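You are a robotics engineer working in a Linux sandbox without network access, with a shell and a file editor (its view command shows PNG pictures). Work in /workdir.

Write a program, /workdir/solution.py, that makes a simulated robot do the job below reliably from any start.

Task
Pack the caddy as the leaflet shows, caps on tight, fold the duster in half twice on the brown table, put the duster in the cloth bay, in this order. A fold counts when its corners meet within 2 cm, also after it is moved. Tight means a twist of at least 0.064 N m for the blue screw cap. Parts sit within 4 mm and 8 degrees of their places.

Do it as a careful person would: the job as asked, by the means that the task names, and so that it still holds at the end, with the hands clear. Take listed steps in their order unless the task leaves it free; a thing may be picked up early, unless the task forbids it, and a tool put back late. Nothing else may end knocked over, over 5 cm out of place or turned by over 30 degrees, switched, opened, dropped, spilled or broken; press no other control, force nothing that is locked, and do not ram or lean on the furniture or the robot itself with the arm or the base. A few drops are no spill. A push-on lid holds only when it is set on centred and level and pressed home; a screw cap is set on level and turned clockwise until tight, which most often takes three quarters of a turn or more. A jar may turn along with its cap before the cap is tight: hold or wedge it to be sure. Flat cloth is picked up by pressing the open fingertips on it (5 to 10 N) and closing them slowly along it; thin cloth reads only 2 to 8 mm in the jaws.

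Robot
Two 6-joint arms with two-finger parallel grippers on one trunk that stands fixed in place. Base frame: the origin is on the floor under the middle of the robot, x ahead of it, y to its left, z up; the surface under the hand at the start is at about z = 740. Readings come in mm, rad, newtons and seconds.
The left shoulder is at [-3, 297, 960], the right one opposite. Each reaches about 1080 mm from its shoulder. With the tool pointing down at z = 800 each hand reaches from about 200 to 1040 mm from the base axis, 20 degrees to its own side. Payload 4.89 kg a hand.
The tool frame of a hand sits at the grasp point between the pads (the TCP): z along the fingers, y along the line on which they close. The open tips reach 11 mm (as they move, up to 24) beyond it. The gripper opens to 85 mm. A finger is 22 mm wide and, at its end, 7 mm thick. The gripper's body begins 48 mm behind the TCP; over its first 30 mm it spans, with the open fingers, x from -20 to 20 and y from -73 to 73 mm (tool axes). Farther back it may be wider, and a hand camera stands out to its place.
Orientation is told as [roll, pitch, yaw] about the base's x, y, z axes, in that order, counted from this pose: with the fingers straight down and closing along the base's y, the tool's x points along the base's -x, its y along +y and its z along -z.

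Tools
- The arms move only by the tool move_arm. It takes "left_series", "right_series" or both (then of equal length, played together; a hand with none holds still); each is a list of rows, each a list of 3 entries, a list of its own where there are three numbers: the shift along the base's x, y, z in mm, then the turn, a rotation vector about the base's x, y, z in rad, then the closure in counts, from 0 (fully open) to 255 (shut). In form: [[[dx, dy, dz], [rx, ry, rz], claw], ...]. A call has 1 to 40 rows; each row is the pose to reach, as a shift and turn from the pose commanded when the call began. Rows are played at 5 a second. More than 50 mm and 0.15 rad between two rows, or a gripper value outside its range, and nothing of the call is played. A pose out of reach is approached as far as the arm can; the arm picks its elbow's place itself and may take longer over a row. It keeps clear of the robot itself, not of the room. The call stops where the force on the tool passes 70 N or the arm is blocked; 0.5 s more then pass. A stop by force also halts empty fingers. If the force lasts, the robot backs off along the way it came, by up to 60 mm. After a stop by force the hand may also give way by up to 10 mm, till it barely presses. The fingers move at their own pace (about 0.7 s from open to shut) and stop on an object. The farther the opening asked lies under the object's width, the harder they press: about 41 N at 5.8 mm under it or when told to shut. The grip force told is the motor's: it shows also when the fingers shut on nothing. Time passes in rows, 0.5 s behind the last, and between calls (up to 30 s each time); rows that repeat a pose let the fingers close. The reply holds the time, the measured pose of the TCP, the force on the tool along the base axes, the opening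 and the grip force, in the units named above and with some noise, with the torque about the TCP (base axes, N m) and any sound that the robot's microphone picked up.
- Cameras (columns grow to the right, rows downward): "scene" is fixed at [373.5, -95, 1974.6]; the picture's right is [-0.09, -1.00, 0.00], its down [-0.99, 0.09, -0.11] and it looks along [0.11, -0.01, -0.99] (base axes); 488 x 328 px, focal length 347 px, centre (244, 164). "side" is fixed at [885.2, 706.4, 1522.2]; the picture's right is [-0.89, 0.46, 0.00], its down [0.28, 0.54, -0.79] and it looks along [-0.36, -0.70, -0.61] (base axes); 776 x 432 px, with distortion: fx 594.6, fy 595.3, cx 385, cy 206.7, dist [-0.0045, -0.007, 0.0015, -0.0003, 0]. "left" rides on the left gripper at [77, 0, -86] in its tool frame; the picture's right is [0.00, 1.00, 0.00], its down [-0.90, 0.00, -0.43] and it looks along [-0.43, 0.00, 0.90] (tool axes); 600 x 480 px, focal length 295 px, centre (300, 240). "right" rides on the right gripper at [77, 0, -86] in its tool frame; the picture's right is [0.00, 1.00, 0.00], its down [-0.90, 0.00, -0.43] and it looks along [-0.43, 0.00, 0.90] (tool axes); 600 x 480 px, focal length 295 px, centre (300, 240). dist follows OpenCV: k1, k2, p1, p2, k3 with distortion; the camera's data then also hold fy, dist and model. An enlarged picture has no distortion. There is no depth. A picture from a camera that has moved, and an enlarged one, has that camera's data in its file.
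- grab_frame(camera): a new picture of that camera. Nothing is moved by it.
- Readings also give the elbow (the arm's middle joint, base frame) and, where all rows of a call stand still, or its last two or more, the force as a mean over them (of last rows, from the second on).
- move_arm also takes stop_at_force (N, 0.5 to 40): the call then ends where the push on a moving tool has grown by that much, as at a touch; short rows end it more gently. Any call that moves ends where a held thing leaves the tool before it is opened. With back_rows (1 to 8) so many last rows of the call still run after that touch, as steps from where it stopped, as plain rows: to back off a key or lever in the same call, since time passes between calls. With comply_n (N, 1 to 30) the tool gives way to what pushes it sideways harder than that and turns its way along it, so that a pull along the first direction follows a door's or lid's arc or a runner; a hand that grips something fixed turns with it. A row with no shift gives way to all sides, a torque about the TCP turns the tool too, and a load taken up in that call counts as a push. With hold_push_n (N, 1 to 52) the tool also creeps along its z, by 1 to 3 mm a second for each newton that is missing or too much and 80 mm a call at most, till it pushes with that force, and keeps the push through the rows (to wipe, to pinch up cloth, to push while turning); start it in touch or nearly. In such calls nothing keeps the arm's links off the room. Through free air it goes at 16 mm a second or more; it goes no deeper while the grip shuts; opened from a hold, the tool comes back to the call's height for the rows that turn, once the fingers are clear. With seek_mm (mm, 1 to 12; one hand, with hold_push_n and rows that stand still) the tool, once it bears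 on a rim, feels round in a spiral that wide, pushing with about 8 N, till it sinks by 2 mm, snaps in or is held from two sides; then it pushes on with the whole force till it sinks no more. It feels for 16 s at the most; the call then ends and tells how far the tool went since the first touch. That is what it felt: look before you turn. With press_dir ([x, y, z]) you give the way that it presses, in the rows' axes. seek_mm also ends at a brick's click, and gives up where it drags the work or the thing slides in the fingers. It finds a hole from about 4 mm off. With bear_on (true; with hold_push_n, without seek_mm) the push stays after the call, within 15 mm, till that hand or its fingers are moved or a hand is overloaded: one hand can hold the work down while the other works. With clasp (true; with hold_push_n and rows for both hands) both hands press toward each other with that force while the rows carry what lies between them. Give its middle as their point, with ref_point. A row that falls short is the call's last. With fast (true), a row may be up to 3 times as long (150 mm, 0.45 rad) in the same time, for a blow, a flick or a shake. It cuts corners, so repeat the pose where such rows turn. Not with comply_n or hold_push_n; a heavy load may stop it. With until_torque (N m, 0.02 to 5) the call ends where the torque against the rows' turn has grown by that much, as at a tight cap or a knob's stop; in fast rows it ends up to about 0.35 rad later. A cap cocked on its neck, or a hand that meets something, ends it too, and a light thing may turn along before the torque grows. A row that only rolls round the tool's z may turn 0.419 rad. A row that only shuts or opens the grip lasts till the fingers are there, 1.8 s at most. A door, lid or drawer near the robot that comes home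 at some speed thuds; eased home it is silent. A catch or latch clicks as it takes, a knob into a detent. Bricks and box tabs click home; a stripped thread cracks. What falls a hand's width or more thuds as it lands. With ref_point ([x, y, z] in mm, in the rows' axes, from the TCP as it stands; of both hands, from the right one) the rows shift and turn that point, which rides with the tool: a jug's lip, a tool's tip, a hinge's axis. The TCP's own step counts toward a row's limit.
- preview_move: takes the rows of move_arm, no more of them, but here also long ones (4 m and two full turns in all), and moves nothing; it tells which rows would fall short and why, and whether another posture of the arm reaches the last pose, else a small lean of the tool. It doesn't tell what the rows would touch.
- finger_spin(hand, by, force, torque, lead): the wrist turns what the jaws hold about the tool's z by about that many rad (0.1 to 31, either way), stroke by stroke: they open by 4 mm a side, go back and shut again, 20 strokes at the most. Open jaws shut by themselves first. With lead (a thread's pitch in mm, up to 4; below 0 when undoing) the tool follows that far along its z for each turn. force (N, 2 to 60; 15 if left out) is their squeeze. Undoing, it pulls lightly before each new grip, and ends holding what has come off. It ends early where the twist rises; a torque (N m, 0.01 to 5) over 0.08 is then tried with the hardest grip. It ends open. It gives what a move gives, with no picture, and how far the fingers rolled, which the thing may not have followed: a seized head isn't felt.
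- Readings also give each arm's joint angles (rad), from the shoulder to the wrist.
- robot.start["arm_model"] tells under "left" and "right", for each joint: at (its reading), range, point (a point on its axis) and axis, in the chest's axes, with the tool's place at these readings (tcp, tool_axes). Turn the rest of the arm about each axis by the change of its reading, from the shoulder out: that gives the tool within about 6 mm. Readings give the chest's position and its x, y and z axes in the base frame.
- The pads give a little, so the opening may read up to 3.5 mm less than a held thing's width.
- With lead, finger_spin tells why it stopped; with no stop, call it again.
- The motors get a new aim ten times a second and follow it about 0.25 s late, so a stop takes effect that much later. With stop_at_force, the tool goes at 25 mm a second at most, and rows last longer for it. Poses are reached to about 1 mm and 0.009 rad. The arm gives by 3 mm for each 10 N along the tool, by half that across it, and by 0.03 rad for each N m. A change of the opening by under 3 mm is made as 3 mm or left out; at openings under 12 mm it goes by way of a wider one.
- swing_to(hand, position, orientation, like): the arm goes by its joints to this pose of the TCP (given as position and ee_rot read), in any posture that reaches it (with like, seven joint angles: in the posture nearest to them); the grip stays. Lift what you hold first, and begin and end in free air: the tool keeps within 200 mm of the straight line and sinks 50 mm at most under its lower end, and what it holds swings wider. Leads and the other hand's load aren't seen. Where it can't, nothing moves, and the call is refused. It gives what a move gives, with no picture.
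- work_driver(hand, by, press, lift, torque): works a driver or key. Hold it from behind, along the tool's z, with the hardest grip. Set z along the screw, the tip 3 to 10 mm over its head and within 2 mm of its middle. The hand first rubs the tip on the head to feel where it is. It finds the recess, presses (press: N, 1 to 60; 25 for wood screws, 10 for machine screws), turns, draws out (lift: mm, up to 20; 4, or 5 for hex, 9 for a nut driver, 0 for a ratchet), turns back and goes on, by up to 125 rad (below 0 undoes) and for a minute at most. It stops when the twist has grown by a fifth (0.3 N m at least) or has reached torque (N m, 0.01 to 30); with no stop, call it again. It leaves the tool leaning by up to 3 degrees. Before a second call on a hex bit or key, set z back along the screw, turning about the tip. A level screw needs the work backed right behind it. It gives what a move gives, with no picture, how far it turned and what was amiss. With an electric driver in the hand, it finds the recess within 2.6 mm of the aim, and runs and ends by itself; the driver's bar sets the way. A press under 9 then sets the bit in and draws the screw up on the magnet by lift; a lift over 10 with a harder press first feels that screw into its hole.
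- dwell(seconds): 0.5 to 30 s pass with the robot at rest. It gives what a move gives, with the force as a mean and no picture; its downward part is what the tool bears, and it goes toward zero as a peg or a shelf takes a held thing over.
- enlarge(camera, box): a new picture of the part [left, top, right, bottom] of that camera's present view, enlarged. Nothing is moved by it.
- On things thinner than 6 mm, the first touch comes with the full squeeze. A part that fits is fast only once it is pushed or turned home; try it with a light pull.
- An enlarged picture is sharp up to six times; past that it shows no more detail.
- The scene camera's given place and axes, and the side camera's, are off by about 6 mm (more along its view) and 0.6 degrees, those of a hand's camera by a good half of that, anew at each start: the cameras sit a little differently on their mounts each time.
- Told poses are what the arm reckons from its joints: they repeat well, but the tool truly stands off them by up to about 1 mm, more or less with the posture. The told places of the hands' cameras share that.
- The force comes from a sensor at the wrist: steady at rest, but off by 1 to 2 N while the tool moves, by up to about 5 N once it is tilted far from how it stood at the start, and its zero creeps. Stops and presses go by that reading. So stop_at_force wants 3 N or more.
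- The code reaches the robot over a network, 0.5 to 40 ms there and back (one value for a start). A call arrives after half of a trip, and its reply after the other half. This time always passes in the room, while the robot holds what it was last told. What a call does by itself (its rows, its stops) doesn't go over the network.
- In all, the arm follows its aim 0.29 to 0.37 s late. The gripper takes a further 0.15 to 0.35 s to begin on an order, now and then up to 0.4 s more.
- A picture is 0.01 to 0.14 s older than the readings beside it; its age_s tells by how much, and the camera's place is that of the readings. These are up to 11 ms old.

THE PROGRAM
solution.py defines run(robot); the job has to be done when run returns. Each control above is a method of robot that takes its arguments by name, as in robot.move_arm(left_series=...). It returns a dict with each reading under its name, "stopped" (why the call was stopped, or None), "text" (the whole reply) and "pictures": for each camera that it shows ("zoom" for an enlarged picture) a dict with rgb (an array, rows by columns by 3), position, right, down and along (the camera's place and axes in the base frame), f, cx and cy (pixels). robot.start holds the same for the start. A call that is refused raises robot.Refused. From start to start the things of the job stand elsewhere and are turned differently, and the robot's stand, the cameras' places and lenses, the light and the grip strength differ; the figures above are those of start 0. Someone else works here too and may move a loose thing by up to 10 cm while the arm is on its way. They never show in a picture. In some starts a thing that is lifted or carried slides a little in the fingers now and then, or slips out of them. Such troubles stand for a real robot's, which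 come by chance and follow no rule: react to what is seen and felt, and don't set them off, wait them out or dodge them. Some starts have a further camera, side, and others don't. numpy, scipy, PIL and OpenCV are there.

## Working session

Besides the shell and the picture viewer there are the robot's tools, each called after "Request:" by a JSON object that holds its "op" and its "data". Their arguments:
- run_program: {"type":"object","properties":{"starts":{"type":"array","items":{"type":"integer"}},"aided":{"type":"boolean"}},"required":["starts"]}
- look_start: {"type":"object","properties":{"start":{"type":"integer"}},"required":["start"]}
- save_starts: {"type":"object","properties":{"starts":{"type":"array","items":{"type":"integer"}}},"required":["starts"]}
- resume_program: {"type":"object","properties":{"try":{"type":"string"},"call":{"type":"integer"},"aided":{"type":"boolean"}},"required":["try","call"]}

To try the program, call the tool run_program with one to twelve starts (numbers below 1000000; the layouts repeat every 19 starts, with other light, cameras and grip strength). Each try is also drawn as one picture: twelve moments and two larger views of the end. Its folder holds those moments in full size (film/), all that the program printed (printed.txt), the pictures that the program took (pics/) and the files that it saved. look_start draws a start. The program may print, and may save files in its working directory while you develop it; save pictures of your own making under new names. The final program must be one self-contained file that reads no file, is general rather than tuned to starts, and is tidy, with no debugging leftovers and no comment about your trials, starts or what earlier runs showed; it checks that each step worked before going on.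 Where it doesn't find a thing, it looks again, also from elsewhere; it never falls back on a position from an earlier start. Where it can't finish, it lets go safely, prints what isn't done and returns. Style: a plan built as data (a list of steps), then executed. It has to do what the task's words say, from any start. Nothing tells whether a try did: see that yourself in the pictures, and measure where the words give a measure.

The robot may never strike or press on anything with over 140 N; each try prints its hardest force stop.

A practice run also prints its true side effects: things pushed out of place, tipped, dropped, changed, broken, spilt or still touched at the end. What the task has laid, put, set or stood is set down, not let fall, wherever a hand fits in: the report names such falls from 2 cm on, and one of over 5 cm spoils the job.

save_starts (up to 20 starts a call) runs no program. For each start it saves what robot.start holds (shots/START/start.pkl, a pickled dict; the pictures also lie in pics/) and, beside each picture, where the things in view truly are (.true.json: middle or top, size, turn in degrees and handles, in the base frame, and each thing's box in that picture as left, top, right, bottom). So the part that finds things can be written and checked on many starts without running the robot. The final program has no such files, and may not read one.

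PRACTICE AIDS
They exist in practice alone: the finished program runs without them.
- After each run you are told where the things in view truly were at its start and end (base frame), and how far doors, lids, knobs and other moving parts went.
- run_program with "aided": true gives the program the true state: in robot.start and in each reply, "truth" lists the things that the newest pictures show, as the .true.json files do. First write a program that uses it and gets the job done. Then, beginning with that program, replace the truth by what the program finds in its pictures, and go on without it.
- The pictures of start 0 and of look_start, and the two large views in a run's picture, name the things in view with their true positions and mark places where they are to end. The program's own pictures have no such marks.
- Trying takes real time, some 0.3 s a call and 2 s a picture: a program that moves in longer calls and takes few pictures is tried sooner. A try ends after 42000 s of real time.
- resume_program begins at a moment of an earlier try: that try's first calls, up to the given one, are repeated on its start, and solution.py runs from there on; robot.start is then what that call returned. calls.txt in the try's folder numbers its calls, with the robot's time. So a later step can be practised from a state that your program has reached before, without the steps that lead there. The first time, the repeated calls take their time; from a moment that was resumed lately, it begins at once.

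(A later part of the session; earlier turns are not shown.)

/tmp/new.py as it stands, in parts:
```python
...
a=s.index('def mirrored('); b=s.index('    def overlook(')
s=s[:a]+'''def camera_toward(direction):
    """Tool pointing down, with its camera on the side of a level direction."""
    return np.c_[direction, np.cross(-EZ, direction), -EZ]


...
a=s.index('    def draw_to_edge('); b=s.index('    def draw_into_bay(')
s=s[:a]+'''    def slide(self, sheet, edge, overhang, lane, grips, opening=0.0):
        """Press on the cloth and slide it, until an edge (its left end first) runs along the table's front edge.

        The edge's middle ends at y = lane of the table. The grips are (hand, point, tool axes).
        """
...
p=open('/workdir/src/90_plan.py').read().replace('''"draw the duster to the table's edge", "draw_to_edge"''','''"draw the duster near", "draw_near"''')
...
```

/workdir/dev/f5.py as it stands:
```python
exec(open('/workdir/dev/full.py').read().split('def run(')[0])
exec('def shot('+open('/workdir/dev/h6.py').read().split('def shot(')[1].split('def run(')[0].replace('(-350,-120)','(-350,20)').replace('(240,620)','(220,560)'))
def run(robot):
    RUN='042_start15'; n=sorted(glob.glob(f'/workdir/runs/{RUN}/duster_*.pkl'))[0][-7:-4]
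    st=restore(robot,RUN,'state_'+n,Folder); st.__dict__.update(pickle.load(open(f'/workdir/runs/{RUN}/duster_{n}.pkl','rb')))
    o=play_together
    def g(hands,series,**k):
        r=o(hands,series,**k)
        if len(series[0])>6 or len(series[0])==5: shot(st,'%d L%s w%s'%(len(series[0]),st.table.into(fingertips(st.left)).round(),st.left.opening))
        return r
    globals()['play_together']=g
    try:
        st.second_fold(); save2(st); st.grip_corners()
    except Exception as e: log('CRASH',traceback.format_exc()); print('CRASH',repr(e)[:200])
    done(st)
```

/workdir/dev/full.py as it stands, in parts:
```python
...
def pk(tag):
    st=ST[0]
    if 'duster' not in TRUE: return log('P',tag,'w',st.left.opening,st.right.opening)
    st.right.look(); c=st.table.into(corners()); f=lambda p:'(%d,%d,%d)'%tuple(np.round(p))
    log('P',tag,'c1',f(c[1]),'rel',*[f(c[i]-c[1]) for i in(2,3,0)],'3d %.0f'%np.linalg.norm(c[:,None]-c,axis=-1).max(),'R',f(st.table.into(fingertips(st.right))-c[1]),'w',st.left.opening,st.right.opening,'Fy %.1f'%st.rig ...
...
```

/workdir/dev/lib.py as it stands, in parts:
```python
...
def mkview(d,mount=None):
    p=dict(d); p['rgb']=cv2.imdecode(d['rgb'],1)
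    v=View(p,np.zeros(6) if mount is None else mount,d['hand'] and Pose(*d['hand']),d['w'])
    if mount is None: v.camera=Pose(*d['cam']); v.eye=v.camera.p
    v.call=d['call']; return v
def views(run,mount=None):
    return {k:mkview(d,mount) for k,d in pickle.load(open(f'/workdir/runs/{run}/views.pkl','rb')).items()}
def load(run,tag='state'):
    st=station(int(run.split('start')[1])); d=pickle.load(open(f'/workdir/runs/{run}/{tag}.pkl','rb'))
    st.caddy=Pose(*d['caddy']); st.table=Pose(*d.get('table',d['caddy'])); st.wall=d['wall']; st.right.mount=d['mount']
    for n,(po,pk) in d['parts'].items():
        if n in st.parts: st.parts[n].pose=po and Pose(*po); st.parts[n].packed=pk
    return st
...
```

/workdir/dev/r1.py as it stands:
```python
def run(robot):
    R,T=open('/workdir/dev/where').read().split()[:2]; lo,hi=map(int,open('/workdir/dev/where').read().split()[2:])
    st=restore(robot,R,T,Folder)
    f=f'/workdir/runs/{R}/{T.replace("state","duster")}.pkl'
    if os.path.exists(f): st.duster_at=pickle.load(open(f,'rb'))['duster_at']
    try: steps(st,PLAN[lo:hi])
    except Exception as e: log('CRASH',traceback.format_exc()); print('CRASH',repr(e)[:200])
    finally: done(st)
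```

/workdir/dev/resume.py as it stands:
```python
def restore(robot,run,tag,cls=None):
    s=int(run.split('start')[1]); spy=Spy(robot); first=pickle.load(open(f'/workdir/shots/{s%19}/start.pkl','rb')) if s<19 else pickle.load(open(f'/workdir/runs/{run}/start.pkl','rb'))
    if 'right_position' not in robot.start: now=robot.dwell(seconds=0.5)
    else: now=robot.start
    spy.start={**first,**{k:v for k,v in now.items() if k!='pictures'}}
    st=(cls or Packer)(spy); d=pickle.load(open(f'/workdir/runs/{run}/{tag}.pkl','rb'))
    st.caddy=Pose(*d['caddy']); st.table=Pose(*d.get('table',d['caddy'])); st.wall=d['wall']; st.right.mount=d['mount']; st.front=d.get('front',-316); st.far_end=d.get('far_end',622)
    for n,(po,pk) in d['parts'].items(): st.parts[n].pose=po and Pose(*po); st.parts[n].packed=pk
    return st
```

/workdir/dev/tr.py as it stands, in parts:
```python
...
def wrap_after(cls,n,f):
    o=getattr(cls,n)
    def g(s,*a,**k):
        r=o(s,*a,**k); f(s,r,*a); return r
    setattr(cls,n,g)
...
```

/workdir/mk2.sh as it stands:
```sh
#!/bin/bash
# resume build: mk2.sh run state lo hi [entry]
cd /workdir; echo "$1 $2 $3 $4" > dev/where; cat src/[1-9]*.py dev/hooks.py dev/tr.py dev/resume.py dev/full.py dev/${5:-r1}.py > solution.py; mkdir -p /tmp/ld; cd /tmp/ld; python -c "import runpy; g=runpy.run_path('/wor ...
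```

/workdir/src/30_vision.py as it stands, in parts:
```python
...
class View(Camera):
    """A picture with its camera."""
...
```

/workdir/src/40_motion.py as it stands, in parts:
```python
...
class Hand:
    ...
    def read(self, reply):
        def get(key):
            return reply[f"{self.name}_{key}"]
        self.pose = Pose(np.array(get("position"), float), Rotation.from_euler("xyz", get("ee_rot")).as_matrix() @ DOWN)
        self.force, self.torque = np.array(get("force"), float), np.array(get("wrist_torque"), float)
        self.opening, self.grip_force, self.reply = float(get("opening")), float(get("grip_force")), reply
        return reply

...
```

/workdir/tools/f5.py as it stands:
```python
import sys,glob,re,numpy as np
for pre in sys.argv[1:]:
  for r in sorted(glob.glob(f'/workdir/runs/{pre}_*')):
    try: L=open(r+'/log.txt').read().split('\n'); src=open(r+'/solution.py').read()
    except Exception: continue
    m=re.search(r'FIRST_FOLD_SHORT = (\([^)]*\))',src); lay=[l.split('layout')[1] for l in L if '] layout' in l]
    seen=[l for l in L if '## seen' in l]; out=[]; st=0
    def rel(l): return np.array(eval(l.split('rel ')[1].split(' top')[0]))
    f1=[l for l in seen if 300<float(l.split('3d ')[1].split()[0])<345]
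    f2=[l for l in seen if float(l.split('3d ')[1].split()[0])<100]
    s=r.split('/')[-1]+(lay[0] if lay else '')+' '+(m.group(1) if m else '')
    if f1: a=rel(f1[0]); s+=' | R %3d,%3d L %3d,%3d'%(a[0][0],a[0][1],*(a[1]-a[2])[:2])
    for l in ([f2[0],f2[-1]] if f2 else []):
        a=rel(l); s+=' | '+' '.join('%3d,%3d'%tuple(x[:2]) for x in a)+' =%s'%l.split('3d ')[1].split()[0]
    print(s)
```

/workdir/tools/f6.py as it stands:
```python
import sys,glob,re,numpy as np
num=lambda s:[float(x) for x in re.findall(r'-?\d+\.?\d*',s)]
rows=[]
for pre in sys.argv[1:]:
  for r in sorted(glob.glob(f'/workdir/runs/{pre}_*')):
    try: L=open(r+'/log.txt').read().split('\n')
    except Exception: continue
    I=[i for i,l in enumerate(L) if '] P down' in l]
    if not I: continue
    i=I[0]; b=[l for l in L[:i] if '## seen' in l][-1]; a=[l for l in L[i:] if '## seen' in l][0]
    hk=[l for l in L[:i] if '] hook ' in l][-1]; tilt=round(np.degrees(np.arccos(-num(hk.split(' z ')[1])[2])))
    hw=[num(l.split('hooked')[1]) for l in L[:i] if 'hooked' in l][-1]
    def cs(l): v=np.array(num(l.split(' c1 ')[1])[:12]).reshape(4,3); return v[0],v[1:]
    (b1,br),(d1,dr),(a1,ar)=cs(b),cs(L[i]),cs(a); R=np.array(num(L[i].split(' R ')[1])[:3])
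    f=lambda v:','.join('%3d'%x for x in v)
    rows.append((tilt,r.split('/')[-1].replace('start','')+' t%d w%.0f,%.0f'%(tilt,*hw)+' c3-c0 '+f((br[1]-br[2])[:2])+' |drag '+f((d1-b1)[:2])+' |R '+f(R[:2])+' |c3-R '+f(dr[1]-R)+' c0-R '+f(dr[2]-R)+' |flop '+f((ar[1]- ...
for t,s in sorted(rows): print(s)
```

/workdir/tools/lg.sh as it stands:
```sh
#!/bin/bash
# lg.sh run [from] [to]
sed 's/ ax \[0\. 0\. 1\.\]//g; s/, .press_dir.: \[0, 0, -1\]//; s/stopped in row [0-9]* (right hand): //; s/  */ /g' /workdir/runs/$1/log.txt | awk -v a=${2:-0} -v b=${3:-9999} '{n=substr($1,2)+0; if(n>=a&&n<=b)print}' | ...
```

```bash
cd /workdir; sed -n 258,275p runs/059_start59/calls.txt | cut -c1-250; ls runs/059_start59/pics | grep -E "^2(6|7)"; cat runs/059_start59/printed.txt | tail -20; cat src/20_shapes.py
```

```text
258 523.7 s move_arm
259 525.9 s move_arm
260 533.8 s move_arm
261 533.8 s enlarge
262 535.0 s move_arm
263 542.1 s move_arm
264 544.1 s move_arm
265 546.4 s move_arm
266 546.4 s enlarge
267 551.5 s move_arm
268 551.6 s enlarge
269 556.9 s move_arm
270 557.0 s enlarge
271 558.5 s move_arm
272 559.9 s move_arm
273 560.9 s move_arm
274 561.7 s move_arm
275 567.1 s move_arm
264_right.json
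264_right.png
265_zoom.json
265_zoom.png
272_zoom.json
272_zoom.png
278_zoom.json
278_zoom.png
FAILED stand the blue brush in the left socket the blue brush does not sit right
FAILED stand the blue brush in the left socket the hand cannot get at the blue brush
FAILED stand the blue brush in the left socket the hand cannot get at the blue brush
FAILED stand the blue brush in the left socket the hand cannot get at the blue brush

# -------------------------------------------------------------------------------------- shapes

class Lathe:
    """A round part. Its outline lists (height, radius, colour of the band that begins there, sharp edge)."""

    def __init__(self, *outline):
        rows = [(0.0, 0.0, outline[0][2], False), *outline, (outline[-1][0], 0.0, None, False)]
        self.z, self.r = (np.array([row[i] for row in rows], float) for i in (0, 1))
        self.colours, self.sharp = [row[2] for row in rows[:-1]], [row[3] for row in rows]
        self.dz, self.dr = np.diff(self.z), np.diff(self.r)
        self.height, self.radius = self.z[-1], self.r.max()
        self.skin = self._skin()
        heights = np.linspace(0, self.height, int(self.height / 8) + 2)
        self.rings = np.vstack([circle(EZ * z, self.radius_at(np.clip(z, 0.1, self.height - 0.1)), 10)[0] for z in heights])

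    def _skin(self):
        """Points spread over the coloured surface, with their normals, areas and colours."""
        points, normals, areas, colours = [], [], [], []
        for i, colour in enumerate(self.colours):
            length = math.hypot(self.dz[i], self.dr[i])
            if colour is None or length < 2.5:
                continue
            rings = max(1, round(length / 11))
            for t in (np.arange(rings) + 0.5) / rings:
                radius = self.r[i] + t * self.dr[i]
                count = max(6, round(radius * 0.7))
                ring, _ = circle(np.zeros(3), 1.0, count)
                points.append(ring * max(radius - 3, radius / 2) + EZ * (self.z[i] + t * self.dz[i]))
                normals.append((ring * self.dz[i] - EZ * self.dr[i]) / length)
                areas += [radius * length / rings / count] * count
                colours += [colour] * count
        return np.vstack(points), np.vstack(normals), np.array(areas), np.array(colours)

    def radius_at(self, z):
        return np.interp(z, self.z + np.arange(len(self.z)) * 1e-6, self.r, left=-1.0, right=-1.0)

    def distance(self, points):
        """Signed distance of points (in the part's frame) from its surface."""
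        rho, z = np.hypot(points[..., 0], points[..., 1]), points[..., 2]
        result = np.maximum(rho - self.radius, np.maximum(-z, z - self.height))
        near = result < 60
        rho, z, nearest = rho[near], z[near], np.inf
        for z0, r0, dz, dr in zip(self.z, self.r, self.dz, self.dr):
            t = np.clip(((z - z0) * dz + (rho - r0) * dr) / (dz * dz + dr * dr), 0, 1)
            nearest = np.minimum(nearest, np.hypot(z - z0 - t * dz, rho - r0 - t * dr))
        result[near] = np.where(rho < self.radius_at(z), -nearest, nearest)
        return result

    def hides(self, points, eye, margin):
        """Which points lie behind the part (grown by margin) as seen from eye."""
        ray = eye - points
        closest = ((EZ * self.height / 2 - points) * unit(ray)).sum(axis=1)
        span = math.hypot(self.height / 2, self.radius) + 2
        start, end = np.maximum(closest - span, 1.0), np.maximum(closest + span, 1.0)
        steps = start[:, None] + (end - start)[:, None] * np.linspace(0, 1, 48) ** 1.3
        probe = points[:, None] + unit(ray)[:, None] * steps[..., None]
        radius = self.radius_at(probe[..., 2])
        return ((radius > 0) & (np.hypot(probe[..., 0], probe[..., 1]) < radius + margin)).any(axis=1)

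    def contour(self, eye):
        """Points and tangents of the edges that show from eye."""
        rho, azimuth = max(math.hypot(eye[0], eye[1]), 1e-6), math.atan2(eye[1], eye[0])
        curves = []
        for i in np.flatnonzero(self.dz > 2):
            cosine = (self.r[i] + self.dr[i] / self.dz[i] * (eye[2] - self.z[i])) / rho
            for sign in (-1, 1) if abs(cosine) < 1 else ():
                a = azimuth + sign * math.acos(cosine)
                ends = [(self.r[j] * math.cos(a), self.r[j] * math.sin(a), self.z[j]) for j in (i, i + 1)]
                curves.append(line(*ends, max(2, int(self.dz[i] / 2))))
        for i in range(1, len(self.z) - 1):
            points, tangents = circle(EZ * self.z[i], self.r[i], int(np.clip(self.r[i] * 3, 20, 64)))
            outward = points[:, :2] @ eye[:2] / self.r[i] - self.r[i]
            below, above = (self.dz[j] * outward - self.dr[j] * (eye[2] - self.z[i]) > 0 for j in (i - 1, i))
            keep = (below | above) if self.sharp[i] else (below ^ above)
            curves.append((points[keep], tangents[keep]))
        points, tangents = stack(curves)
        keep = ~self.hides(points, eye, -0.4)
        return points[keep], tangents[keep]


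class Squeezed:
    """A round part that the jaws have pressed to a share of its width along its y."""

    def __init__(self, shape, share):
        self.shape, self.scale = shape, np.array([1.0, share, 1.0])

    def contour(self, eye):
        points, tangents = self.shape.contour(eye / self.scale)
        return points * self.scale, tangents * self.scale


class Caddy:
    """The caddy in its own frame: origin on the table under its middle, y toward the cloth bay."""
    HALF_X, HALF_Y, DIVIDE_Y = 105.0, 180.0, -26.0
    BAY_Z, DECK_Z, RIM_Z, SOCKET_Z = 6.0, 24.0, 34.0, 52.0
    WALL = 4.0
    BAY = np.array([0.0, 77.0, BAY_Z])
    #         name: (x, y, radius, height of the mouth, height of the floor)
    SEATS = {
        "far right": (68.0, -140.0, 16.6, DECK_Z, 6.0),
        "middle right": (0.0, -140.0, 25.6, DECK_Z, 6.0),
        "middle left": (0.0, -68.0, 19.6, DECK_Z, 6.0),
        "near right": (-68.0, -140.0, 23.1, DECK_Z, 6.0),
        "near left": (-68.0, -68.0, 19.6, DECK_Z, 6.0),
        "right socket": (70.0, -92.0, 7.5, SOCKET_Z, 6.0),
        "left socket": (70.0, -48.0, 7.5, SOCKET_Z, 6.0),
    }
    SOCKET_RADIUS = 11.5
    BARE_DECK = np.array([-34.0, -46.0, DECK_Z])  # a spot between the pockets
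    TOP = np.array([(x, y, 24.0) for x in np.linspace(-97, 97, 11) for y in np.linspace(-172, 172, 17)])

    def contour(self, eye):
        x, y, d = self.HALF_X, self.HALF_Y, self.DIVIDE_Y
        curves = [circle(np.array([sx, sy, mouth]), r, int(2 * r + 12)) for sx, sy, r, mouth, _ in self.SEATS.values()]
        curves.append(line((-x, -y, self.DECK_Z), (x, -y, self.DECK_Z), 36))
        curves += [line((s, -y, self.DECK_Z), (s, d - 12, self.DECK_Z), 24) for s in (-x, x)]
        points, tangents = stack(curves)
        keep = ~self.hides(points + EZ, eye, 0.5) | (points[:, 2] > self.RIM_Z)
        return points[keep], tangents[keep]

    def hides(self, points, eye, margin):
        ray = unit(eye - points)
        probe = points[:, None] + ray[:, None] * np.arange(1.0, 70.0, 2.0)[:, None]
        return (self.distance(probe) < margin).any(axis=1)

    def floor(self, points):
        """Height of what lies under points: the table, the deck or the floor of the bay."""
        inside = (np.abs(points[..., 0]) < self.HALF_X) & (np.abs(points[..., 1]) < self.HALF_Y)
        return inside * np.where(points[..., 1] < self.DIVIDE_Y, self.DECK_Z, self.BAY_Z)

    def distance(self, points):
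        x, y, d, t = self.HALF_X, self.HALF_Y, self.DIVIDE_Y, self.WALL
        boxes = [((-x, -y, 0), (x, d, self.DECK_Z)), ((-x, d, 0), (x, y, self.BAY_Z)),
                 ((-x, d, 0), (x, d + t, self.RIM_Z)), ((-x, y - t, 0), (x, y, self.RIM_Z)),
                 ((-x, d, 0), (t - x, y, self.RIM_Z)), ((x - t, d, 0), (x, y, self.RIM_Z))]
        nearest = np.min([box_distance(points, *box) for box in boxes], axis=0)
        for sx, sy, _, mouth, _ in self.SEATS.values():
            if mouth > self.DECK_Z:
                side = np.hypot(points[..., 0] - sx, points[..., 1] - sy) - self.SOCKET_RADIUS
                nearest = np.minimum(nearest, np.maximum(side, points[..., 2] - mouth))
        return nearest


CADDY = Caddy()


@dataclass
class Part:
    """A loose part: its shape, how it is gripped, and where it is now (pose of its foot, if known)."""
    shape: Lathe
    grip_at: float        # height on the part at which the pads bear
    toe: float            # the fingers stay this far above its foot
    squeeze: float        # the jaws are told to close this far under its width
    give: float = 2.0     # the opening may read this far under its width
    stands: bool = True   # how it waits on the table: standing or lying
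    hollow: bool = False  # it is open at its foot, and has much the same outline either way up
    pose: Pose = None
    packed: bool = False  # it stands in the caddy, or sits on something that does

    @property
    def width(self):
        return 2 * float(self.shape.radius_at(self.grip_at))

    def reversed(self, pose):
        """A pose with the part's two ends swapped."""
        return pose @ Pose(EZ * self.shape.height, DOWN)


def make_parts():
    """The parts in the order in which they are searched for: tall ones first, as they hide others."""
    def brush(handle, bristles, spread):
        return Lathe((0, 5.8, handle, 0), (1.7, 7, handle, 0), (92, 7, "grey", 1), (114, 7, bristles, 1),
                     (140, spread, None, 0))

    can = Lathe((0, 20.5, "red", 0), (2.5, 22.5, "red", 0), (82, 22.5, None, 1), (84, 21.5, "grey", 0),
                (84, 19.6, "grey", 0), (88, 19.2, "grey", 1), (94, 12.8, "grey", 0), (98, 5, None, 0), (106, 5, "grey", 1))
    blower = Lathe((0, 18.3, "orange", 0), (1, 19, "orange", 0), (20, 19, "orange", 0), (33, 24.8, "orange", 0),
                   (45.5, 27, "orange", 0), (58, 25, "orange", 0), (70, 17, "orange", 0), (78.5, 6.5, None, 0),
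                   (78.5, 4.5, None, 1), (112, 1.8, None, 0))
    tube = Lathe((0, 15.3, "green", 0), (0.7, 16, "green", 0), (66, 16, None, 1), (66, 13.8, "green", 0),
                 (74, 13.8, None, 1), (74, 12, None, 0), (77, 12, "grey", 0))
    jar = Lathe((0, 23.7, "amber", 0), (1.3, 25, "amber", 0), (36.5, 25.1, None, 1), (48, 25, "slate", 1))
    bottle = Lathe((0, 18, "pale", 0), (1, 19, "pale", 0), (60, 19, "grey", 1), (64, 18.7, "grey", 0), (71, 14.7, "grey", 0),
                   (75.5, 7.3, "grey", 0), (82, 7.3, "grey", 0), (85, 3, None, 0), (89.5, 3, None, 0))
    return {
        "spray can": Part(can, 64, 30, 8),
        "dust blower": Part(blower, 46, 26, 12, give=13),
        "swab tube": Part(tube, 48, 26, 8),
        "polish jar": Part(jar, 37, 22, 8),
        "dropper bottle": Part(bottle, 46, 26, 8, give=5),
        "red cap": Part(Lathe((0, 22, "red", 0), (28.5, 22, "red", 0), (31, 21, "red", 1)), 18, 4, 8, give=6, hollow=True),
        "green cap": Part(Lathe((0, 17, "green", 0), (14, 17, "green", 0), (16, 16.2, "green", 1)), 10, 2.5, 8, hollow=True),
        "blue brush": Part(brush("blue", None, 10.5), 68, 52, 8, stands=False),
        "black brush": Part(brush("black", "black", 7.7), 68, 52, 8, stands=False),
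        "blue cap": Part(Lathe((0, 12.2, "blue", 0), (17.5, 12.3, "blue", 0), (21, 11, "blue", 1)), 12, 3, 8, hollow=True),
    }
```

```bash
cd /workdir; ls runs/059_start59/pics | tail -40 | tr '\n' ' '; ls runs/059_start59/film; python - <<'E'
import cv2,numpy as np
R='/workdir/runs/059_start59/'
ims=[cv2.imread(R+f) for f in ('fit_261_140.jpg','fit_266_140.jpg','fit_268_140.jpg','fit_270_140.jpg')]
ims=[cv2.resize(i,(600,480)) if i is not None else np.zeros((480,600,3),np.uint8) for i in ims]
cv2.imwrite('/workdir/view/a.png',np.vstack([np.hstack(ims[:2]),np.hstack(ims[2:])]))
E
ls runs/059_start59/fit_2[56]*
```

```text
343_right.json 343_right.png 349_right.json 349_right.png 350_scene.json 350_scene.png 352_right.json 352_right.png 354_right.json 354_right.png 357_right.json 357_right.png 367_right.json 367_right.png 370_right.json 370_right.png 381_right.json 381_right.png 383_right.json 383_right.png 386_right.json 386_right.png 397_right.json 397_right.png 414_right.json 414_right.png 420_right.json 420_right.png 422_right.json 422_right.png 424_right.json 424_right.png 431_right.json 431_right.png 434_right.json 434_right.png 442_right.json 442_right.png 447_right.json 447_right.png 00_0s.png
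01_32s.png
02_86s.png
03_112s.png
04_162s.png
05_208s.png
06_296s.png
07_373s.png
08_515s.png
09_634s.png
10_829s.png
11_918s.png
runs/059_start59/fit_255_140.jpg
runs/059_start59/fit_266_140.jpg
runs/059_start59/fit_268_140.jpg[ WARN:0@0.009] global loadsave.cpp:275 findDecoder imread_('/workdir/runs/059_start59/fit_261_140.jpg'): can't open/read file: check file path/integrity
```

View /workdir/view/a.png

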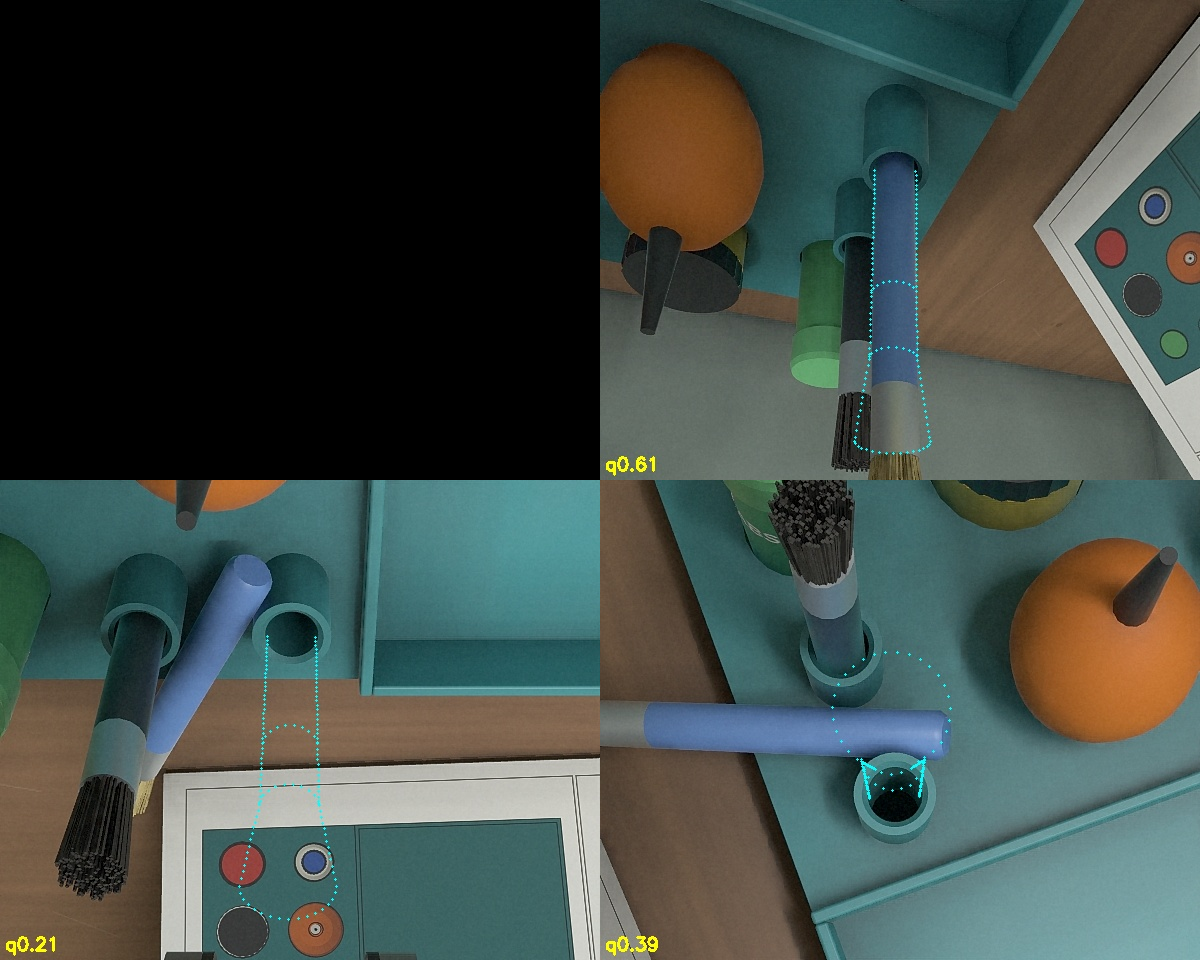

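```bash
cd /workdir; python tools/f5.py 049 057 058 059; python tools/f6.py 049 057 058 059
```

```text
049_start20 1 {}  | R  -4,  6 L   3, -3 |  -4, -8   1, -9   0,-11 =11 |  -1, -8   3,-12  -1,-16 =16
049_start21 2 {}  | R  -2, -3 L   1, -8
049_start22 3 {}  | R -11,  4 L   1, -2 |  -1,-11   5,-10   4,-13 =14 | -11,  3 -11, -4 -13, -2 =13
049_start23 4 {}  | R  -5,  0 L   1, -6 |   2, -6   3, -3   5, -4 =8 |   1, -6   2, -4   0, -8 =9
049_start24 5 {}  | R   1, -3 L   4, -9 |   4,  0   2,  0   4,  0 =6 |   4, -1   3, -1   1, -3 =5
049_start26 7 {}  | R   1, -4 L  -3,-11
049_start27 8 {}  | R  -7,  9 L   4, -4 |  -3, -9   3,  1   0, -7 =12 |  -2,-10   3,  0  -3, -9 =11
049_start29 10 {}  | R  -1, -3 L   3,-10
049_start31 12 {}  | R  -4, -1 L  -2, -9 |   4, -4   1, -4   4, -1 =6 |   2, -5   0, -4  -2, -4 =7
049_start35 16 {}  | R  -2, -1 L   3, -9
049_start36 17 {}  | R  -5,  1 L  -1, -7 |   2, -7   0, -6   1, -4 =7 |   0, -7   0, -4  -2, -5 =7
049_start38 0 {}  | R  -8,  3 L   2, -4 |   0, -9   8, -1   7, -8 =11 |   0, -8   9, -2   6, -8 =11
057_start21 2 {} (42.0, 60.0) | R  -2,  2 L   5, -5
057_start22 3 {} (42.0, 60.0) | R  -9,  8 L   6, -1 |  -4,-10   1,  1  -5,-12 =14 |  -1,-10   0, -1  -6,-14 =16
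057_start26 7 {} (42.0, 60.0) | R   1, -4 L   1, -9
057_start27 8 {} (42.0, 60.0) | R  -3,  4 L   4, -8 |  -3, -6  -5, -2  -4, -9 =10 |  -2, -5  -5, -2  -6,-11 =13
057_start29 10 {} (42.0, 60.0) | R  -1,  1 L   3, -9
057_start31 12 {} (42.0, 60.0) | R   0, -1 L   3, -8 |   2, -3   2,  3   5,  0 =6 |   0, -4   2,  1   1, -4 =5
057_start35 16 {} (42.0, 60.0) | R   3, -3 L   2,-10
057_start39 1 {} (42.0, 60.0) | R  -5,  3 L   3, -5 |  -1, -7   4, -3   3, -8 =9 |  -1, -8   3, -5   0,-11 =11
057_start41 3 {} (42.0, 60.0) | R  -6,  5 L   7, -3 |  -3, -7  -1,  8  -6,-10 =19 |  -2, -5  -3, 10 -11, -9 =21
057_start43 5 {} (42.0, 60.0) | R  -2, -2 L   1, -9 |   2, -2   2, -1   2, -4 =7 |   3, -4   3, -4   2, -8 =9
057_start44 6 {} (42.0, 60.0) | R  -2,  2 L   5, -4 |  -1, -5   1,  5  -2, -7 =12 |   0, -5   0,  5  -3, -8 =13
057_start55 17 {} (42.0, 60.0) | R  -1,  4 L   3, -9 |  -1, -2  -2,  2   3, -2 =6 |   0, -3   0,  2   0, -6 =8
058_start26 (39.5, 60.5) | R   2, -4 L   1,-12 |   5,  1  -2,-10   9, -6 =13 |   7,  2   1, -9   2,-15 =18
059_start40 2 {} (39.5, 60.5) | R   0,  1 L   1,-10 |   1, -1   6, -6   8, -6 =10 |   1, -2   3,-10   4,-14 =15
059_start45 7 {} (39.5, 60.5) | R   3, -6 L  -2,-12 |   7,  1  11,  0  12,  6 =14 |  11,  0  16,  0  14,  2 =16
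059_start46 8 {} (39.5, 60.5) | R  -9,  3 L  -1, -6 |   1, -8  -9, -6  -5, -4 =11 |   0, -8  -2, -5  -4, -6 =9
059_start48 10 {} (39.5, 60.5) | R  -1, -2 L   0, -8 |   5, -2   0, -8  14, -5 =23 |   9, -3  13,-12  12,-12 =18
059_start54 16 {} (39.5, 60.5) | R  -7,  1 L   1, -6 |   1, -6  11,-16   9,-15 =19 |  -7, -1 -17,-10 -18, -7 =20
059_start57 0 {} (39.5, 60.5) | R  -4,  3 L   1, -9 |   0, -5  -6, -8   1, -7 =10 |   2, -5  -3, -7  -2, -9 =10
059_start58 1 {} (39.5, 60.5) | R  -2,  0 L   3, -6 |   1, -5   7,  1   6, -1 =9 |   3, -4  11,  1   7, -4 =11
059_start59 2 {} (39.5, 60.5) | R  -6,  4 L   2, -7 |   2, -5  -1,-11   9, -7 =14 |   6, -4   0,-14  13, -8 =19
059_start60 3 {} (39.5, 60.5) | R  -3,  5 L   2, -6 |   0, -4  -2, -5   1,-11 =12 |   0, -3  -1, -8  -2,-14 =14
059_start62 5 {} (39.5, 60.5) | R   2, -6 L   0,-12 |   6,  1   4, -5  13,  2 =13 |   7,  0   4, -7   7, -9 =12
059_start64 7 {} (39.5, 60.5) | R   1, -6 L  -5,-12 |  10,  3  14, -3  27,  8 =28 |   2,-11  -3,-24  -2,-28 =28
059_start79 3 {} (39.5, 60.5) | R  -8,  5 L   2, -5 |  -3, -8 -11, -9  -1, -9 =17 |  -2, -9 -14,-10  -4,-14 =18
058_26 t30 w4,2 c3-c0  12,  1 |drag  -9,  1 |R  -5, 28 |c3-R -21,-23, 22 c0-R   2,-24, 20 |flop  24,-15  12,-10 |end   5,  1  -2,-10   9, -6
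059_40 t30 w4,3 c3-c0  10,  2 |drag  -7,  1 |R  -9, 30 |c3-R  -9,-26, 22 c0-R   6,-24, 21 |flop  24,-10  11,-12 |end   1, -1   6, -6   8, -6
059_45 t30 w3,3 c3-c0  12, -1 |drag -14,  1 |R   1, 26 |c3-R -15,-19, 17 c0-R   6,-13, 11 |flop  25, -7   5, -7 |end   7,  1  11,  0  12,  6
059_48 t30 w4,2 c3-c0   8,  1 |drag  -9,  1 |R  -7, 28 |c3-R -10,-27, 23 c0-R   4,-23, 21 |flop  17, -9  17,-10 |end   5, -2   0, -8  14, -5
059_54 t30 w8,2 c3-c0   6,  2 |drag  -8,  2 |R  -9, 21 |c3-R -10,-27, 22 c0-R   3,-23, 20 |flop  30,-10  15,-13 |end   1, -6  11,-16   9,-15
059_59 t30 w4,2 c3-c0   6,  1 |drag -13,  1 |R  -9, 26 |c3-R  -5,-23, 19 c0-R   6,-20, 17 |flop  13,-14  12,-13 |end   2, -5  -1,-11   9, -7
059_64 t30 w3,2 c3-c0  13, -5 |drag -21, -2 |R  11, 29 |c3-R -17,-24, 21 c0-R   4,-19, 16 |flop  20, -8  12, -2 |end  10,  3  14, -3  27,  8
049_20 t40 w3,3 c3-c0   4,  3 |drag  -6,  2 |R -15, 21 |c3-R  -1,-24, 19 c0-R   7,-23, 20 |flop  17, -6   8, -9 |end  -4, -8   1, -9   0,-11
049_24 t40 w4,2 c3-c0   9,  4 |drag  -6, -1 |R -11, 31 |c3-R  -4,-23, 19 c0-R   7,-21, 19 |flop  17, -8   8,-10 |end   4,  0   2,  0   4,  0
057_39 t40 w3,3 c3-c0   5,  3 |drag  -7, -2 |R -10, 25 |c3-R  -5,-23, 17 c0-R   4,-22, 18 |flop  19, -5   9,-11 |end  -1, -7   4, -3   3, -8
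057_43 t40 w3,3 c3-c0   9,  1 |drag  -8,  1 |R -10, 25 |c3-R  -6,-20, 16 c0-R   5,-19, 17 |flop  18, -6   7,-10 |end   2, -2   2, -1   2, -4
059_58 t40 w8,2 c3-c0   6,  3 |drag  -6,  0 |R  -8, 28 |c3-R  -7,-22, 18 c0-R   4,-21, 18 |flop  22, -5  10, -8 |end   1, -5   7,  1   6, -1
059_62 t40 w3,2 c3-c0  12,  1 |drag  -8,  0 |R  -4, 28 |c3-R -10,-25, 20 c0-R   6,-20, 16 |flop  18, -8  11, -6 |end   6,  1   4, -5  13,  2
049_22 t50 w8,2 c3-c0   1,  2 |drag  -9, -4 |R  -9, 19 |c3-R  -2,-22, 18 c0-R   3,-22, 19 |flop  16, -7  10,-10 |end  -1,-11   5,-10   4,-13
049_23 t50 w2,2 c3-c0   6,  1 |drag  -8, -2 |R  -7, 24 |c3-R  -4,-20, 17 c0-R   6,-20, 19 |flop  14, -7   6, -8 |end   2, -6   3, -3   5, -4
049_27 t50 w2,3 c3-c0   3,  4 |drag  -7, -2 |R -13, 23 |c3-R   2,-17, 14 c0-R   6,-21, 18 |flop  14, -5   7, -9 |end  -3, -9   3,  1   0, -7
049_31 t50 w3,3 c3-c0   7,  0 |drag  -3, -1 |R -17, 25 |c3-R   0,-23, 19 c0-R  12,-18, 17 |flop  18, -6   9, -8 |end   4, -4   1, -4   4, -1
049_36 t50 w3,3 c3-c0   6, -1 |drag  -1,  0 |R -15, 23 |c3-R  -4,-22, 18 c0-R   7,-19, 17 |flop  19, -7   9, -8 |end   2, -7   0, -6   1, -4
049_38 t50 w8,2 c3-c0   3,  3 |drag  -6, -2 |R -16, 20 |c3-R   4,-17, 14 c0-R   9,-20, 17 |flop  20, -4  14, -8 |end   0, -9   8, -1   7, -8
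057_22 t50 w3,3 c3-c0   1,  7 |drag  -5, -1 |R -17, 18 |c3-R   4,-15, 11 c0-R   5,-22, 18 |flop  14, -2   7, -8 |end  -4,-10   1,  1  -5,-12
057_27 t50 w3,2 c3-c0   8,  5 |drag  -3,  0 |R -17, 26 |c3-R  -3,-19, 15 c0-R   6,-23, 19 |flop  15, -9   7,-12 |end  -3, -6  -5, -2  -4, -9
057_31 t50 w3,3 c3-c0   8,  3 |drag  -8, -2 |R  -9, 29 |c3-R  -3,-21, 17 c0-R   8,-21, 18 |flop  14, -5   6, -8 |end   2, -3   2,  3   5,  0
057_41 t50 w2,3 c3-c0   1,  7 |drag  -1, -1 |R -21, 22 |c3-R   6,-13, 10 c0-R   7,-21, 19 |flop  14, -1   8,-11 |end  -3, -7  -1,  8  -6,-10
057_44 t50 w2,3 c3-c0   4,  5 |drag  -4,  1 |R -13, 24 |c3-R   0,-15, 12 c0-R   5,-21, 18 |flop  14, -4   6,-10 |end  -1, -5   1,  5  -2, -7
057_55 t50 w9,2 c3-c0   9,  3 |drag  -5, -2 |R -12, 30 |c3-R  -7,-20, 17 c0-R   5,-22, 19 |flop  17, -8  10,-10 |end  -1, -2  -2,  2   3, -2
059_46 t50 w2,2 c3-c0   7,  0 |drag  -1,  1 |R -20, 23 |c3-R  -6,-23, 19 c0-R   6,-19, 17 |flop  17, -6   9, -8 |end   1, -8  -9, -6  -5, -4
059_57 t50 w2,2 c3-c0   9,  2 |drag  -3,  2 |R -16, 24 |c3-R  -8,-24, 20 c0-R   6,-24, 20 |flop  18, -8  11, -7 |end   0, -5  -6, -8   1, -7
059_60 t50 w7,2 c3-c0   7,  3 |drag  -2,  1 |R -25, 29 |c3-R  -4,-23, 18 c0-R   8,-23, 19 |flop  27,-11  18,-17 |end   0, -4  -2, -5   1,-11
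059_79 t50 w3,2 c3-c0   5,  3 |drag  -6,  1 |R -18, 24 |c3-R  -4,-22, 17 c0-R   7,-21, 18 |flop  11,-11  10,-12 |end  -3, -8 -11, -9  -1, -9
```

```bash
cd /workdir; cat dev/lib.py | head -60; for r in 059_start64 059_start60; do grep -h "P down" runs/$r/log.txt | cut -c1-200; done; cat src/30_vision.py | sed -n 1,120p
```

```text
import sys,pickle,time,glob; sys.path.insert(0,'/workdir/tools'); from truth import truth; from mont import mont
exec(''.join(open(f).read() for f in sorted(glob.glob('/workdir/src/[1-8]*.py'))))
np.set_printoptions(precision=2,suppress=True,linewidth=170)
TN={'dropper bottle':'dropper bottle','spray can':'red spray can','dust blower':'dust blower','polish jar':'polish jar','swab tube':'swab tube','blue cap':'blue screw cap','red cap':'red snap cap','green cap':'green push cap','blue brush':'soft dusting brush','black brush':'stiff flux brush'}
class Obj: pass
def station(s):
    r=Obj(); r.start=pickle.load(open(f'/workdir/shots/{s%19}/start.pkl','rb')); return Station(r)
def mkview(d,mount=None):
    p=dict(d); p['rgb']=cv2.imdecode(d['rgb'],1)
    v=View(p,np.zeros(6) if mount is None else mount,d['hand'] and Pose(*d['hand']),d['w'])
    if mount is None: v.camera=Pose(*d['cam']); v.eye=v.camera.p
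    v.call=d['call']; return v
def views(run,mount=None):
    return {k:mkview(d,mount) for k,d in pickle.load(open(f'/workdir/runs/{run}/views.pkl','rb')).items()}
def load(run,tag='state'):
    st=station(int(run.split('start')[1])); d=pickle.load(open(f'/workdir/runs/{run}/{tag}.pkl','rb'))
    st.caddy=Pose(*d['caddy']); st.table=Pose(*d.get('table',d['caddy'])); st.wall=d['wall']; st.right.mount=d['mount']
    for n,(po,pk) in d['parts'].items():
        if n in st.parts: st.parts[n].pose=po and Pose(*po); st.parts[n].packed=pk
    return st
def draw(v,items,scale=1.0):
    im=cv2.resize(v.rgb,None,fx=scale,fy=scale,interpolation=cv2.INTER_CUBIC); im=(255*(im/255.)**.75).astype(np.uint8)
    for sh,po in items:
        for u in v.project(visible_contour(v,sh,po,())[0])*scale: cv2.circle(im,(int(u[0]),int(u[1])),1,(0,255,255),-1)
    return im
def load2(run,tag='state'):
    s=int(run.split('start')[1]); r=Obj(); r.start=pickle.load(open(f'/workdir/runs/{run}/start.pkl','rb')); st=Folder(r)
    d=pickle.load(open(f'/workdir/runs/{run}/{tag}.pkl','rb'))
    st.caddy=Pose(*d['caddy']); st.table=Pose(*d['table']); st.wall=d['wall']; st.front=d['front']; st.far_end=d['far_end']; st.right.mount=d['mount']
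    for n,(po,pk) in d['parts'].items(): st.parts[n].pose=po and Pose(*po); st.parts[n].packed=pk
    return st
def state_at(run,n): return [f for f in sorted(glob.glob(f'/workdir/runs/{run}/state_*.pkl')) if int(f[-7:-4])<=n][-1].split('/')[-1][:-4]
[334 784s] P down c1 (-32,293,1) rel (10,3,5) (-6,5,33) (15,10,28) 3d 34 R (11,29,12) w 2.90 2.10 Fy 2.1 x -1.00 -1.00
[411 920s] P down c1 (-15,347,2) rel (-2,-3,3) (-29,6,30) (-17,6,31) 3d 42 R (-25,29,12) w 2.70 2.40 Fy 1.9 x -0.99 -0.99

# -------------------------------------------------------------------------------------- vision

#          name: (hue range in degrees, saturation range, brightness range)
COLOURS = {
    "red": ((-25, 13), (0.36, 1.0), (0.10, 1.0)),
    "orange": ((12, 33), (0.68, 1.0), (0.12, 1.0)),
    "amber": ((26, 68), (0.55, 1.0), (0.08, 1.0)),
    "yellow": ((36, 70), (0.36, 1.0), (0.15, 1.0)),
    "green": ((85, 152), (0.20, 1.0), (0.08, 1.0)),
    "teal": ((162, 200), (0.25, 1.0), (0.08, 1.0)),
    "blue": ((204, 275), (0.20, 1.0), (0.08, 1.0)),
    "brown": ((10, 38), (0.22, 0.66), (0.12, 1.0)),
    "pale": ((-60, 300), (0.0, 0.40), (0.22, 1.0)),
    "grey": ((-60, 300), (0.0, 0.26), (0.30, 1.0)),
    "slate": ((-60, 300), (0.0, 0.34), (0.0, 0.64)),
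    "black": ((-60, 300), (0.0, 0.62), (0.0, 0.55)),
}
MOUNT_ARM = 300.0  # a mount's turn is kept as the shift that it makes at this distance


class Camera:
    """A camera's place and lens; mount corrects its told place (shift and turn, own axes)."""

    def __init__(self, picture, told, mount, hand, opening):
        self.height, self.width = picture["rgb"].shape[:2]
        self.focal = np.array([picture["f"], picture.get("fy", picture["f"])], float)
        self.centre = np.array([picture["cx"], picture["cy"]], float)
        self.told, self.hand, self.opening = told, hand, opening
        self.remount(mount)

    def remount(self, mount):
        self.camera = self.told @ Pose(mount[:3], turn(mount[3:] / MOUNT_ARM))
        self.eye = self.camera.p

    def project(self, points):
        local = self.camera.into(points)
        return self.centre + self.focal * local[..., :2] / np.maximum(local[..., 2:], 1.0)

    def on_level(self, pixels, z):
        """Where the rays of pixels meet the level z."""
        flat = (np.asarray(pixels, float) - self.centre) / self.focal
        rays = np.concatenate([flat, np.ones(flat.shape[:-1] + (1,))], axis=-1) @ self.camera.R.T
        return self.eye + rays * (z - self.eye[2]) / np.minimum(rays[..., 2:], -1e-3)

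    def sees(self, points, others=()):
        """Which points are in the picture and hidden neither by the gripper nor by other things."""
        pixels = self.project(points)
        seen = ((pixels > 3) & (pixels < (self.width - 3, self.height - 3))).all(axis=-1)
        if self.hand is not None:
            eye, ends = self.hand.into(self.eye), self.hand.into(points)
            for low, high in gripper_boxes(self.opening):
                with np.errstate(divide="ignore", invalid="ignore"):
                    a, b = (low - eye) / (ends - eye), (high - eye) / (ends - eye)
                enter, leave = np.minimum(a, b).max(axis=-1), np.maximum(a, b).min(axis=-1)
                seen &= ~((enter < leave) & (enter < 1) & (leave > 0))
        for shape, pose in others:
            seen &= ~shape.hides(pose.into(points), pose.into(self.eye), 1.0)
        return seen


class View(Camera):
    """A picture with its camera."""

    def __init__(self, picture, mount=np.zeros(6), hand=None, opening=None):
        axes = Rotation.from_matrix(np.array([picture["right"], picture["down"], picture["along"]], float).T).as_matrix()
        super().__init__(picture, Pose(np.array(picture["position"], float), axes), mount, hand, opening)
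        self.rgb = np.ascontiguousarray(picture["rgb"], np.uint8)
        self.tones = cv2.GaussianBlur(np.sqrt(self.rgb.astype(np.float32) + 10), (0, 0), 1.0)
        self.hsv = cv2.cvtColor(cv2.GaussianBlur(self.rgb.astype(np.float32) / 255, (0, 0), 0.8), cv2.COLOR_RGB2HSV)
        self.masks = {}

    def mask(self, colour):
        if colour not in self.masks:
            values = ((self.hsv[..., 0] + 60) % 360 - 60, self.hsv[..., 1], self.hsv[..., 2])
            self.masks[colour] = np.all([(v >= a) & (v <= b) for v, (a, b) in zip(values, COLOURS[colour])], axis=0)
            if colour == "black":  # only what is narrow, and darker than what lies on both sides of it
                size = int(self.focal[0] * 32 / max(self.eye[2] - TABLE_Z - 20, 110)) | 1
                self.masks[colour] &= values[2] < 0.75 * cv2.morphologyEx(values[2], cv2.MORPH_CLOSE, np.ones((size, size)))
        return self.masks[colour]

    def pixels(self):
        return np.stack(np.meshgrid(np.arange(self.width), np.arange(self.height)), axis=-1) + 0.5

    def shows(self, colour, points):
        u, v = np.moveaxis(self.project(points), -1, 0)
        return self.mask(colour)[np.clip(v, 0, self.height - 1).astype(int), np.clip(u, 0, self.width - 1).astype(int)]


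def finger_reach(opening):
    """How far the fingertips stand beyond the TCP."""
    return math.sqrt(57.15 ** 2 - (opening / 2 - 5.5) ** 2) - 32.8


def gripper_boxes(opening):
    """Boxes in the tool frame that cover what the hand's camera sees of its own gripper."""
    h, t = opening / 2, finger_reach(opening)
    half = [((-12.5, h - 1, t - 42), (12.5, h + 14, t + 1.5)), ((-19, h - 3, -110), (19, h + 32, t - 37)),
            ((-21, 0, -110), (21, 75, -51))]
    mirrored = [((low[0], -high[1], low[2]), (high[0], -low[1], high[2])) for low, high in half]
    return [(np.array(low, float), np.array(high, float)) for low, high in half + mirrored]


class Edges:
    """The edge strength in a picture across a predicted contour, and how the contour moves with a pose."""
    STEP = 0.5

    def __init__(self, view, points, tangents, twists, pivot, reach_px):
        self.pixels = view.project(points)
        along = unit(view.project(points + 0.1 * tangents) - self.pixels)
        self.normals = np.c_[along[:, 1], -along[:, 0]]
        moved = points + 0.01 * (twists[:, None, :3] + np.cross(twists[:, None, 3:], points - pivot))
        self.gain = ((view.project(moved) - self.pixels) * self.normals).sum(axis=-1).T / 0.01
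        offsets = np.arange(-math.ceil(reach_px) - 2, math.ceil(reach_px) + 2.01, self.STEP)
        tones = 0
        for side in (-1.5, 0.0, 1.5):
            at = (self.pixels + side * along - 0.5)[:, None] + offsets[:, None] * self.normals[:, None]
            tones = tones + cv2.remap(view.tones, at.astype(np.float32), None, cv2.INTER_LINEAR,
                                      borderMode=cv2.BORDER_REPLICATE) / 3
        self.strength = np.linalg.norm(tones[:, 2:] - tones[:, :-2], axis=2)
```

```bash
cd /workdir; python - <<'E'
exec(open('dev/lib.py').read())
ims=[]
for r,c in (('059_start64',334),('059_start60',411)):
    V=pickle.load(open(f'runs/{r}/views.pkl','rb')); k=min(V,key=lambda k:abs(k-c)); v=mkview(V[k]); print(k,v.eye)
    ims.append(v.rgb)
cv2.imwrite('view/a.png',np.hstack(ims)[...,::-1])
E
```

```text
334 [ 512.8  -122.72  820.78]
411 [ 662.04 -121.58  820.7 ]
```

View /workdir/view/a.png

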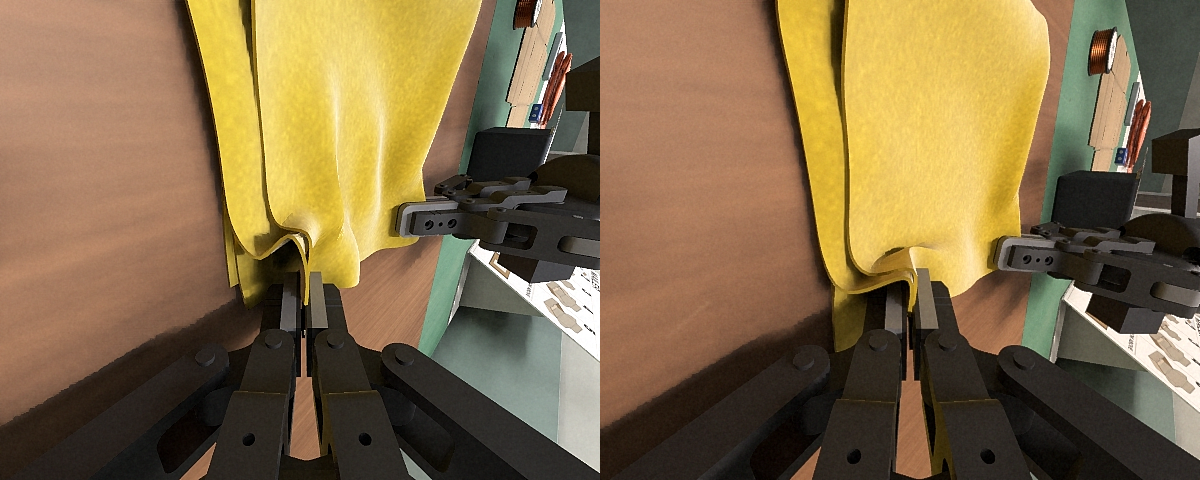

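```bash
cd /workdir; grep -h "=====" runs/059_start64/log.txt | cut -c1-80 | tail -8; ls runs/059_start64/state_*; cat > dev/r2.py <<'E'
wrap_after(Folder,'hook',lambda s,r,*a: pk('hook'))
_t=together
def together(hands,paths,**o):
    if len(hands)==2 and len(paths[0])==25 and not o:
        for a,b in ((0,3),(3,6),(6,10),(10,14),(14,18),(18,22),(22,25)):
            _t(hands,[p[a:b]+p[b-1:b] for p in paths]); pk('arc%d'%b)
            if b>=14: View(hands[0].robot.grab_frame(camera='scene')['pictures']['scene'])
    else: _t(hands,paths,**o)
_m2=move_upper_fingers
def move_upper_fingers(hands,tips,tools,openings):
    if len(openings[0])>5: pk('under')
    return _m2(hands,tips,tools,openings)
E
cat dev/r1.py >> dev/r2.py
```

```text
[304 682s] ===== turn the duster lengthwise
[316 721s] ===== fold the duster in half again
[340 799s] ===== turn the duster's corners to the table's edge
[349 822s] ===== lay the duster in the cloth bay
[373 885s] ===== see that the duster lies within the bay
[410 945s] ===== see that the duster lies within the bay
[420 957s] ===== see that the duster lies within the bay
[430 969s] ===== see that the duster lies within the bay
runs/059_start64/state_024.pkl
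runs/059_start64/state_038.pkl
runs/059_start64/state_058.pkl
runs/059_start64/state_072.pkl
runs/059_start64/state_086.pkl
runs/059_start64/state_100.pkl
runs/059_start64/state_117.pkl
runs/059_start64/state_134.pkl
runs/059_start64/state_214.pkl
runs/059_start64/state_245.pkl
runs/059_start64/state_274.pkl
runs/059_start64/state_277.pkl
runs/059_start64/state_304.pkl
runs/059_start64/state_316.pkl
runs/059_start64/state_340.pkl
runs/059_start64/state_349.pkl
runs/059_start64/state_373.pkl
```

```bash
cd /workdir; ./mk2.sh 059_start64 state_316 15 16 r2; sed -n 312,324p runs/059_start64/calls.txt; grep -n "" runs/059_start64/calls.txt | head -3; W=150 tools/lg.sh 059_start64 314 320
```

```text
loads ['fold the duster in half again']
312 702.7 s move_arm
313 704.5 s move_arm
314 713.1 s move_arm
315 715.0 s move_arm
316 720.8 s move_arm
317 729.6 s move_arm
318 732.6 s move_arm
319 732.7 s grab_frame
320 740.4 s move_arm
321 744.3 s move_arm
322 745.7 s move_arm
323 747.9 s move_arm
324 751.5 s move_arm
1:1 5.1 s move_arm
2:2 8.6 s move_arm
3:3 8.6 s enlarge
[314 713s] move_arm {'hold_push_n': 7.0} -> [561.1 15. 765.4] F [ 0.4 -0.8 8.3] Tz 0.02 w 0.00
[316 721s] ===== fold the duster in half again
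[319 733s] ## seen 328x157 3d 330 c1 [-11, 295, 1] rel [[6, 2, 10], [-310, -19, 9], [-323, -14, -1]] top 756 open 0.53 w 85.30
[319 733s] hook 274.28 z [-0. 0.5 -0.87] x [ 1. 0. -0.] 85.00 [-328. 288.78 -21.65]
```

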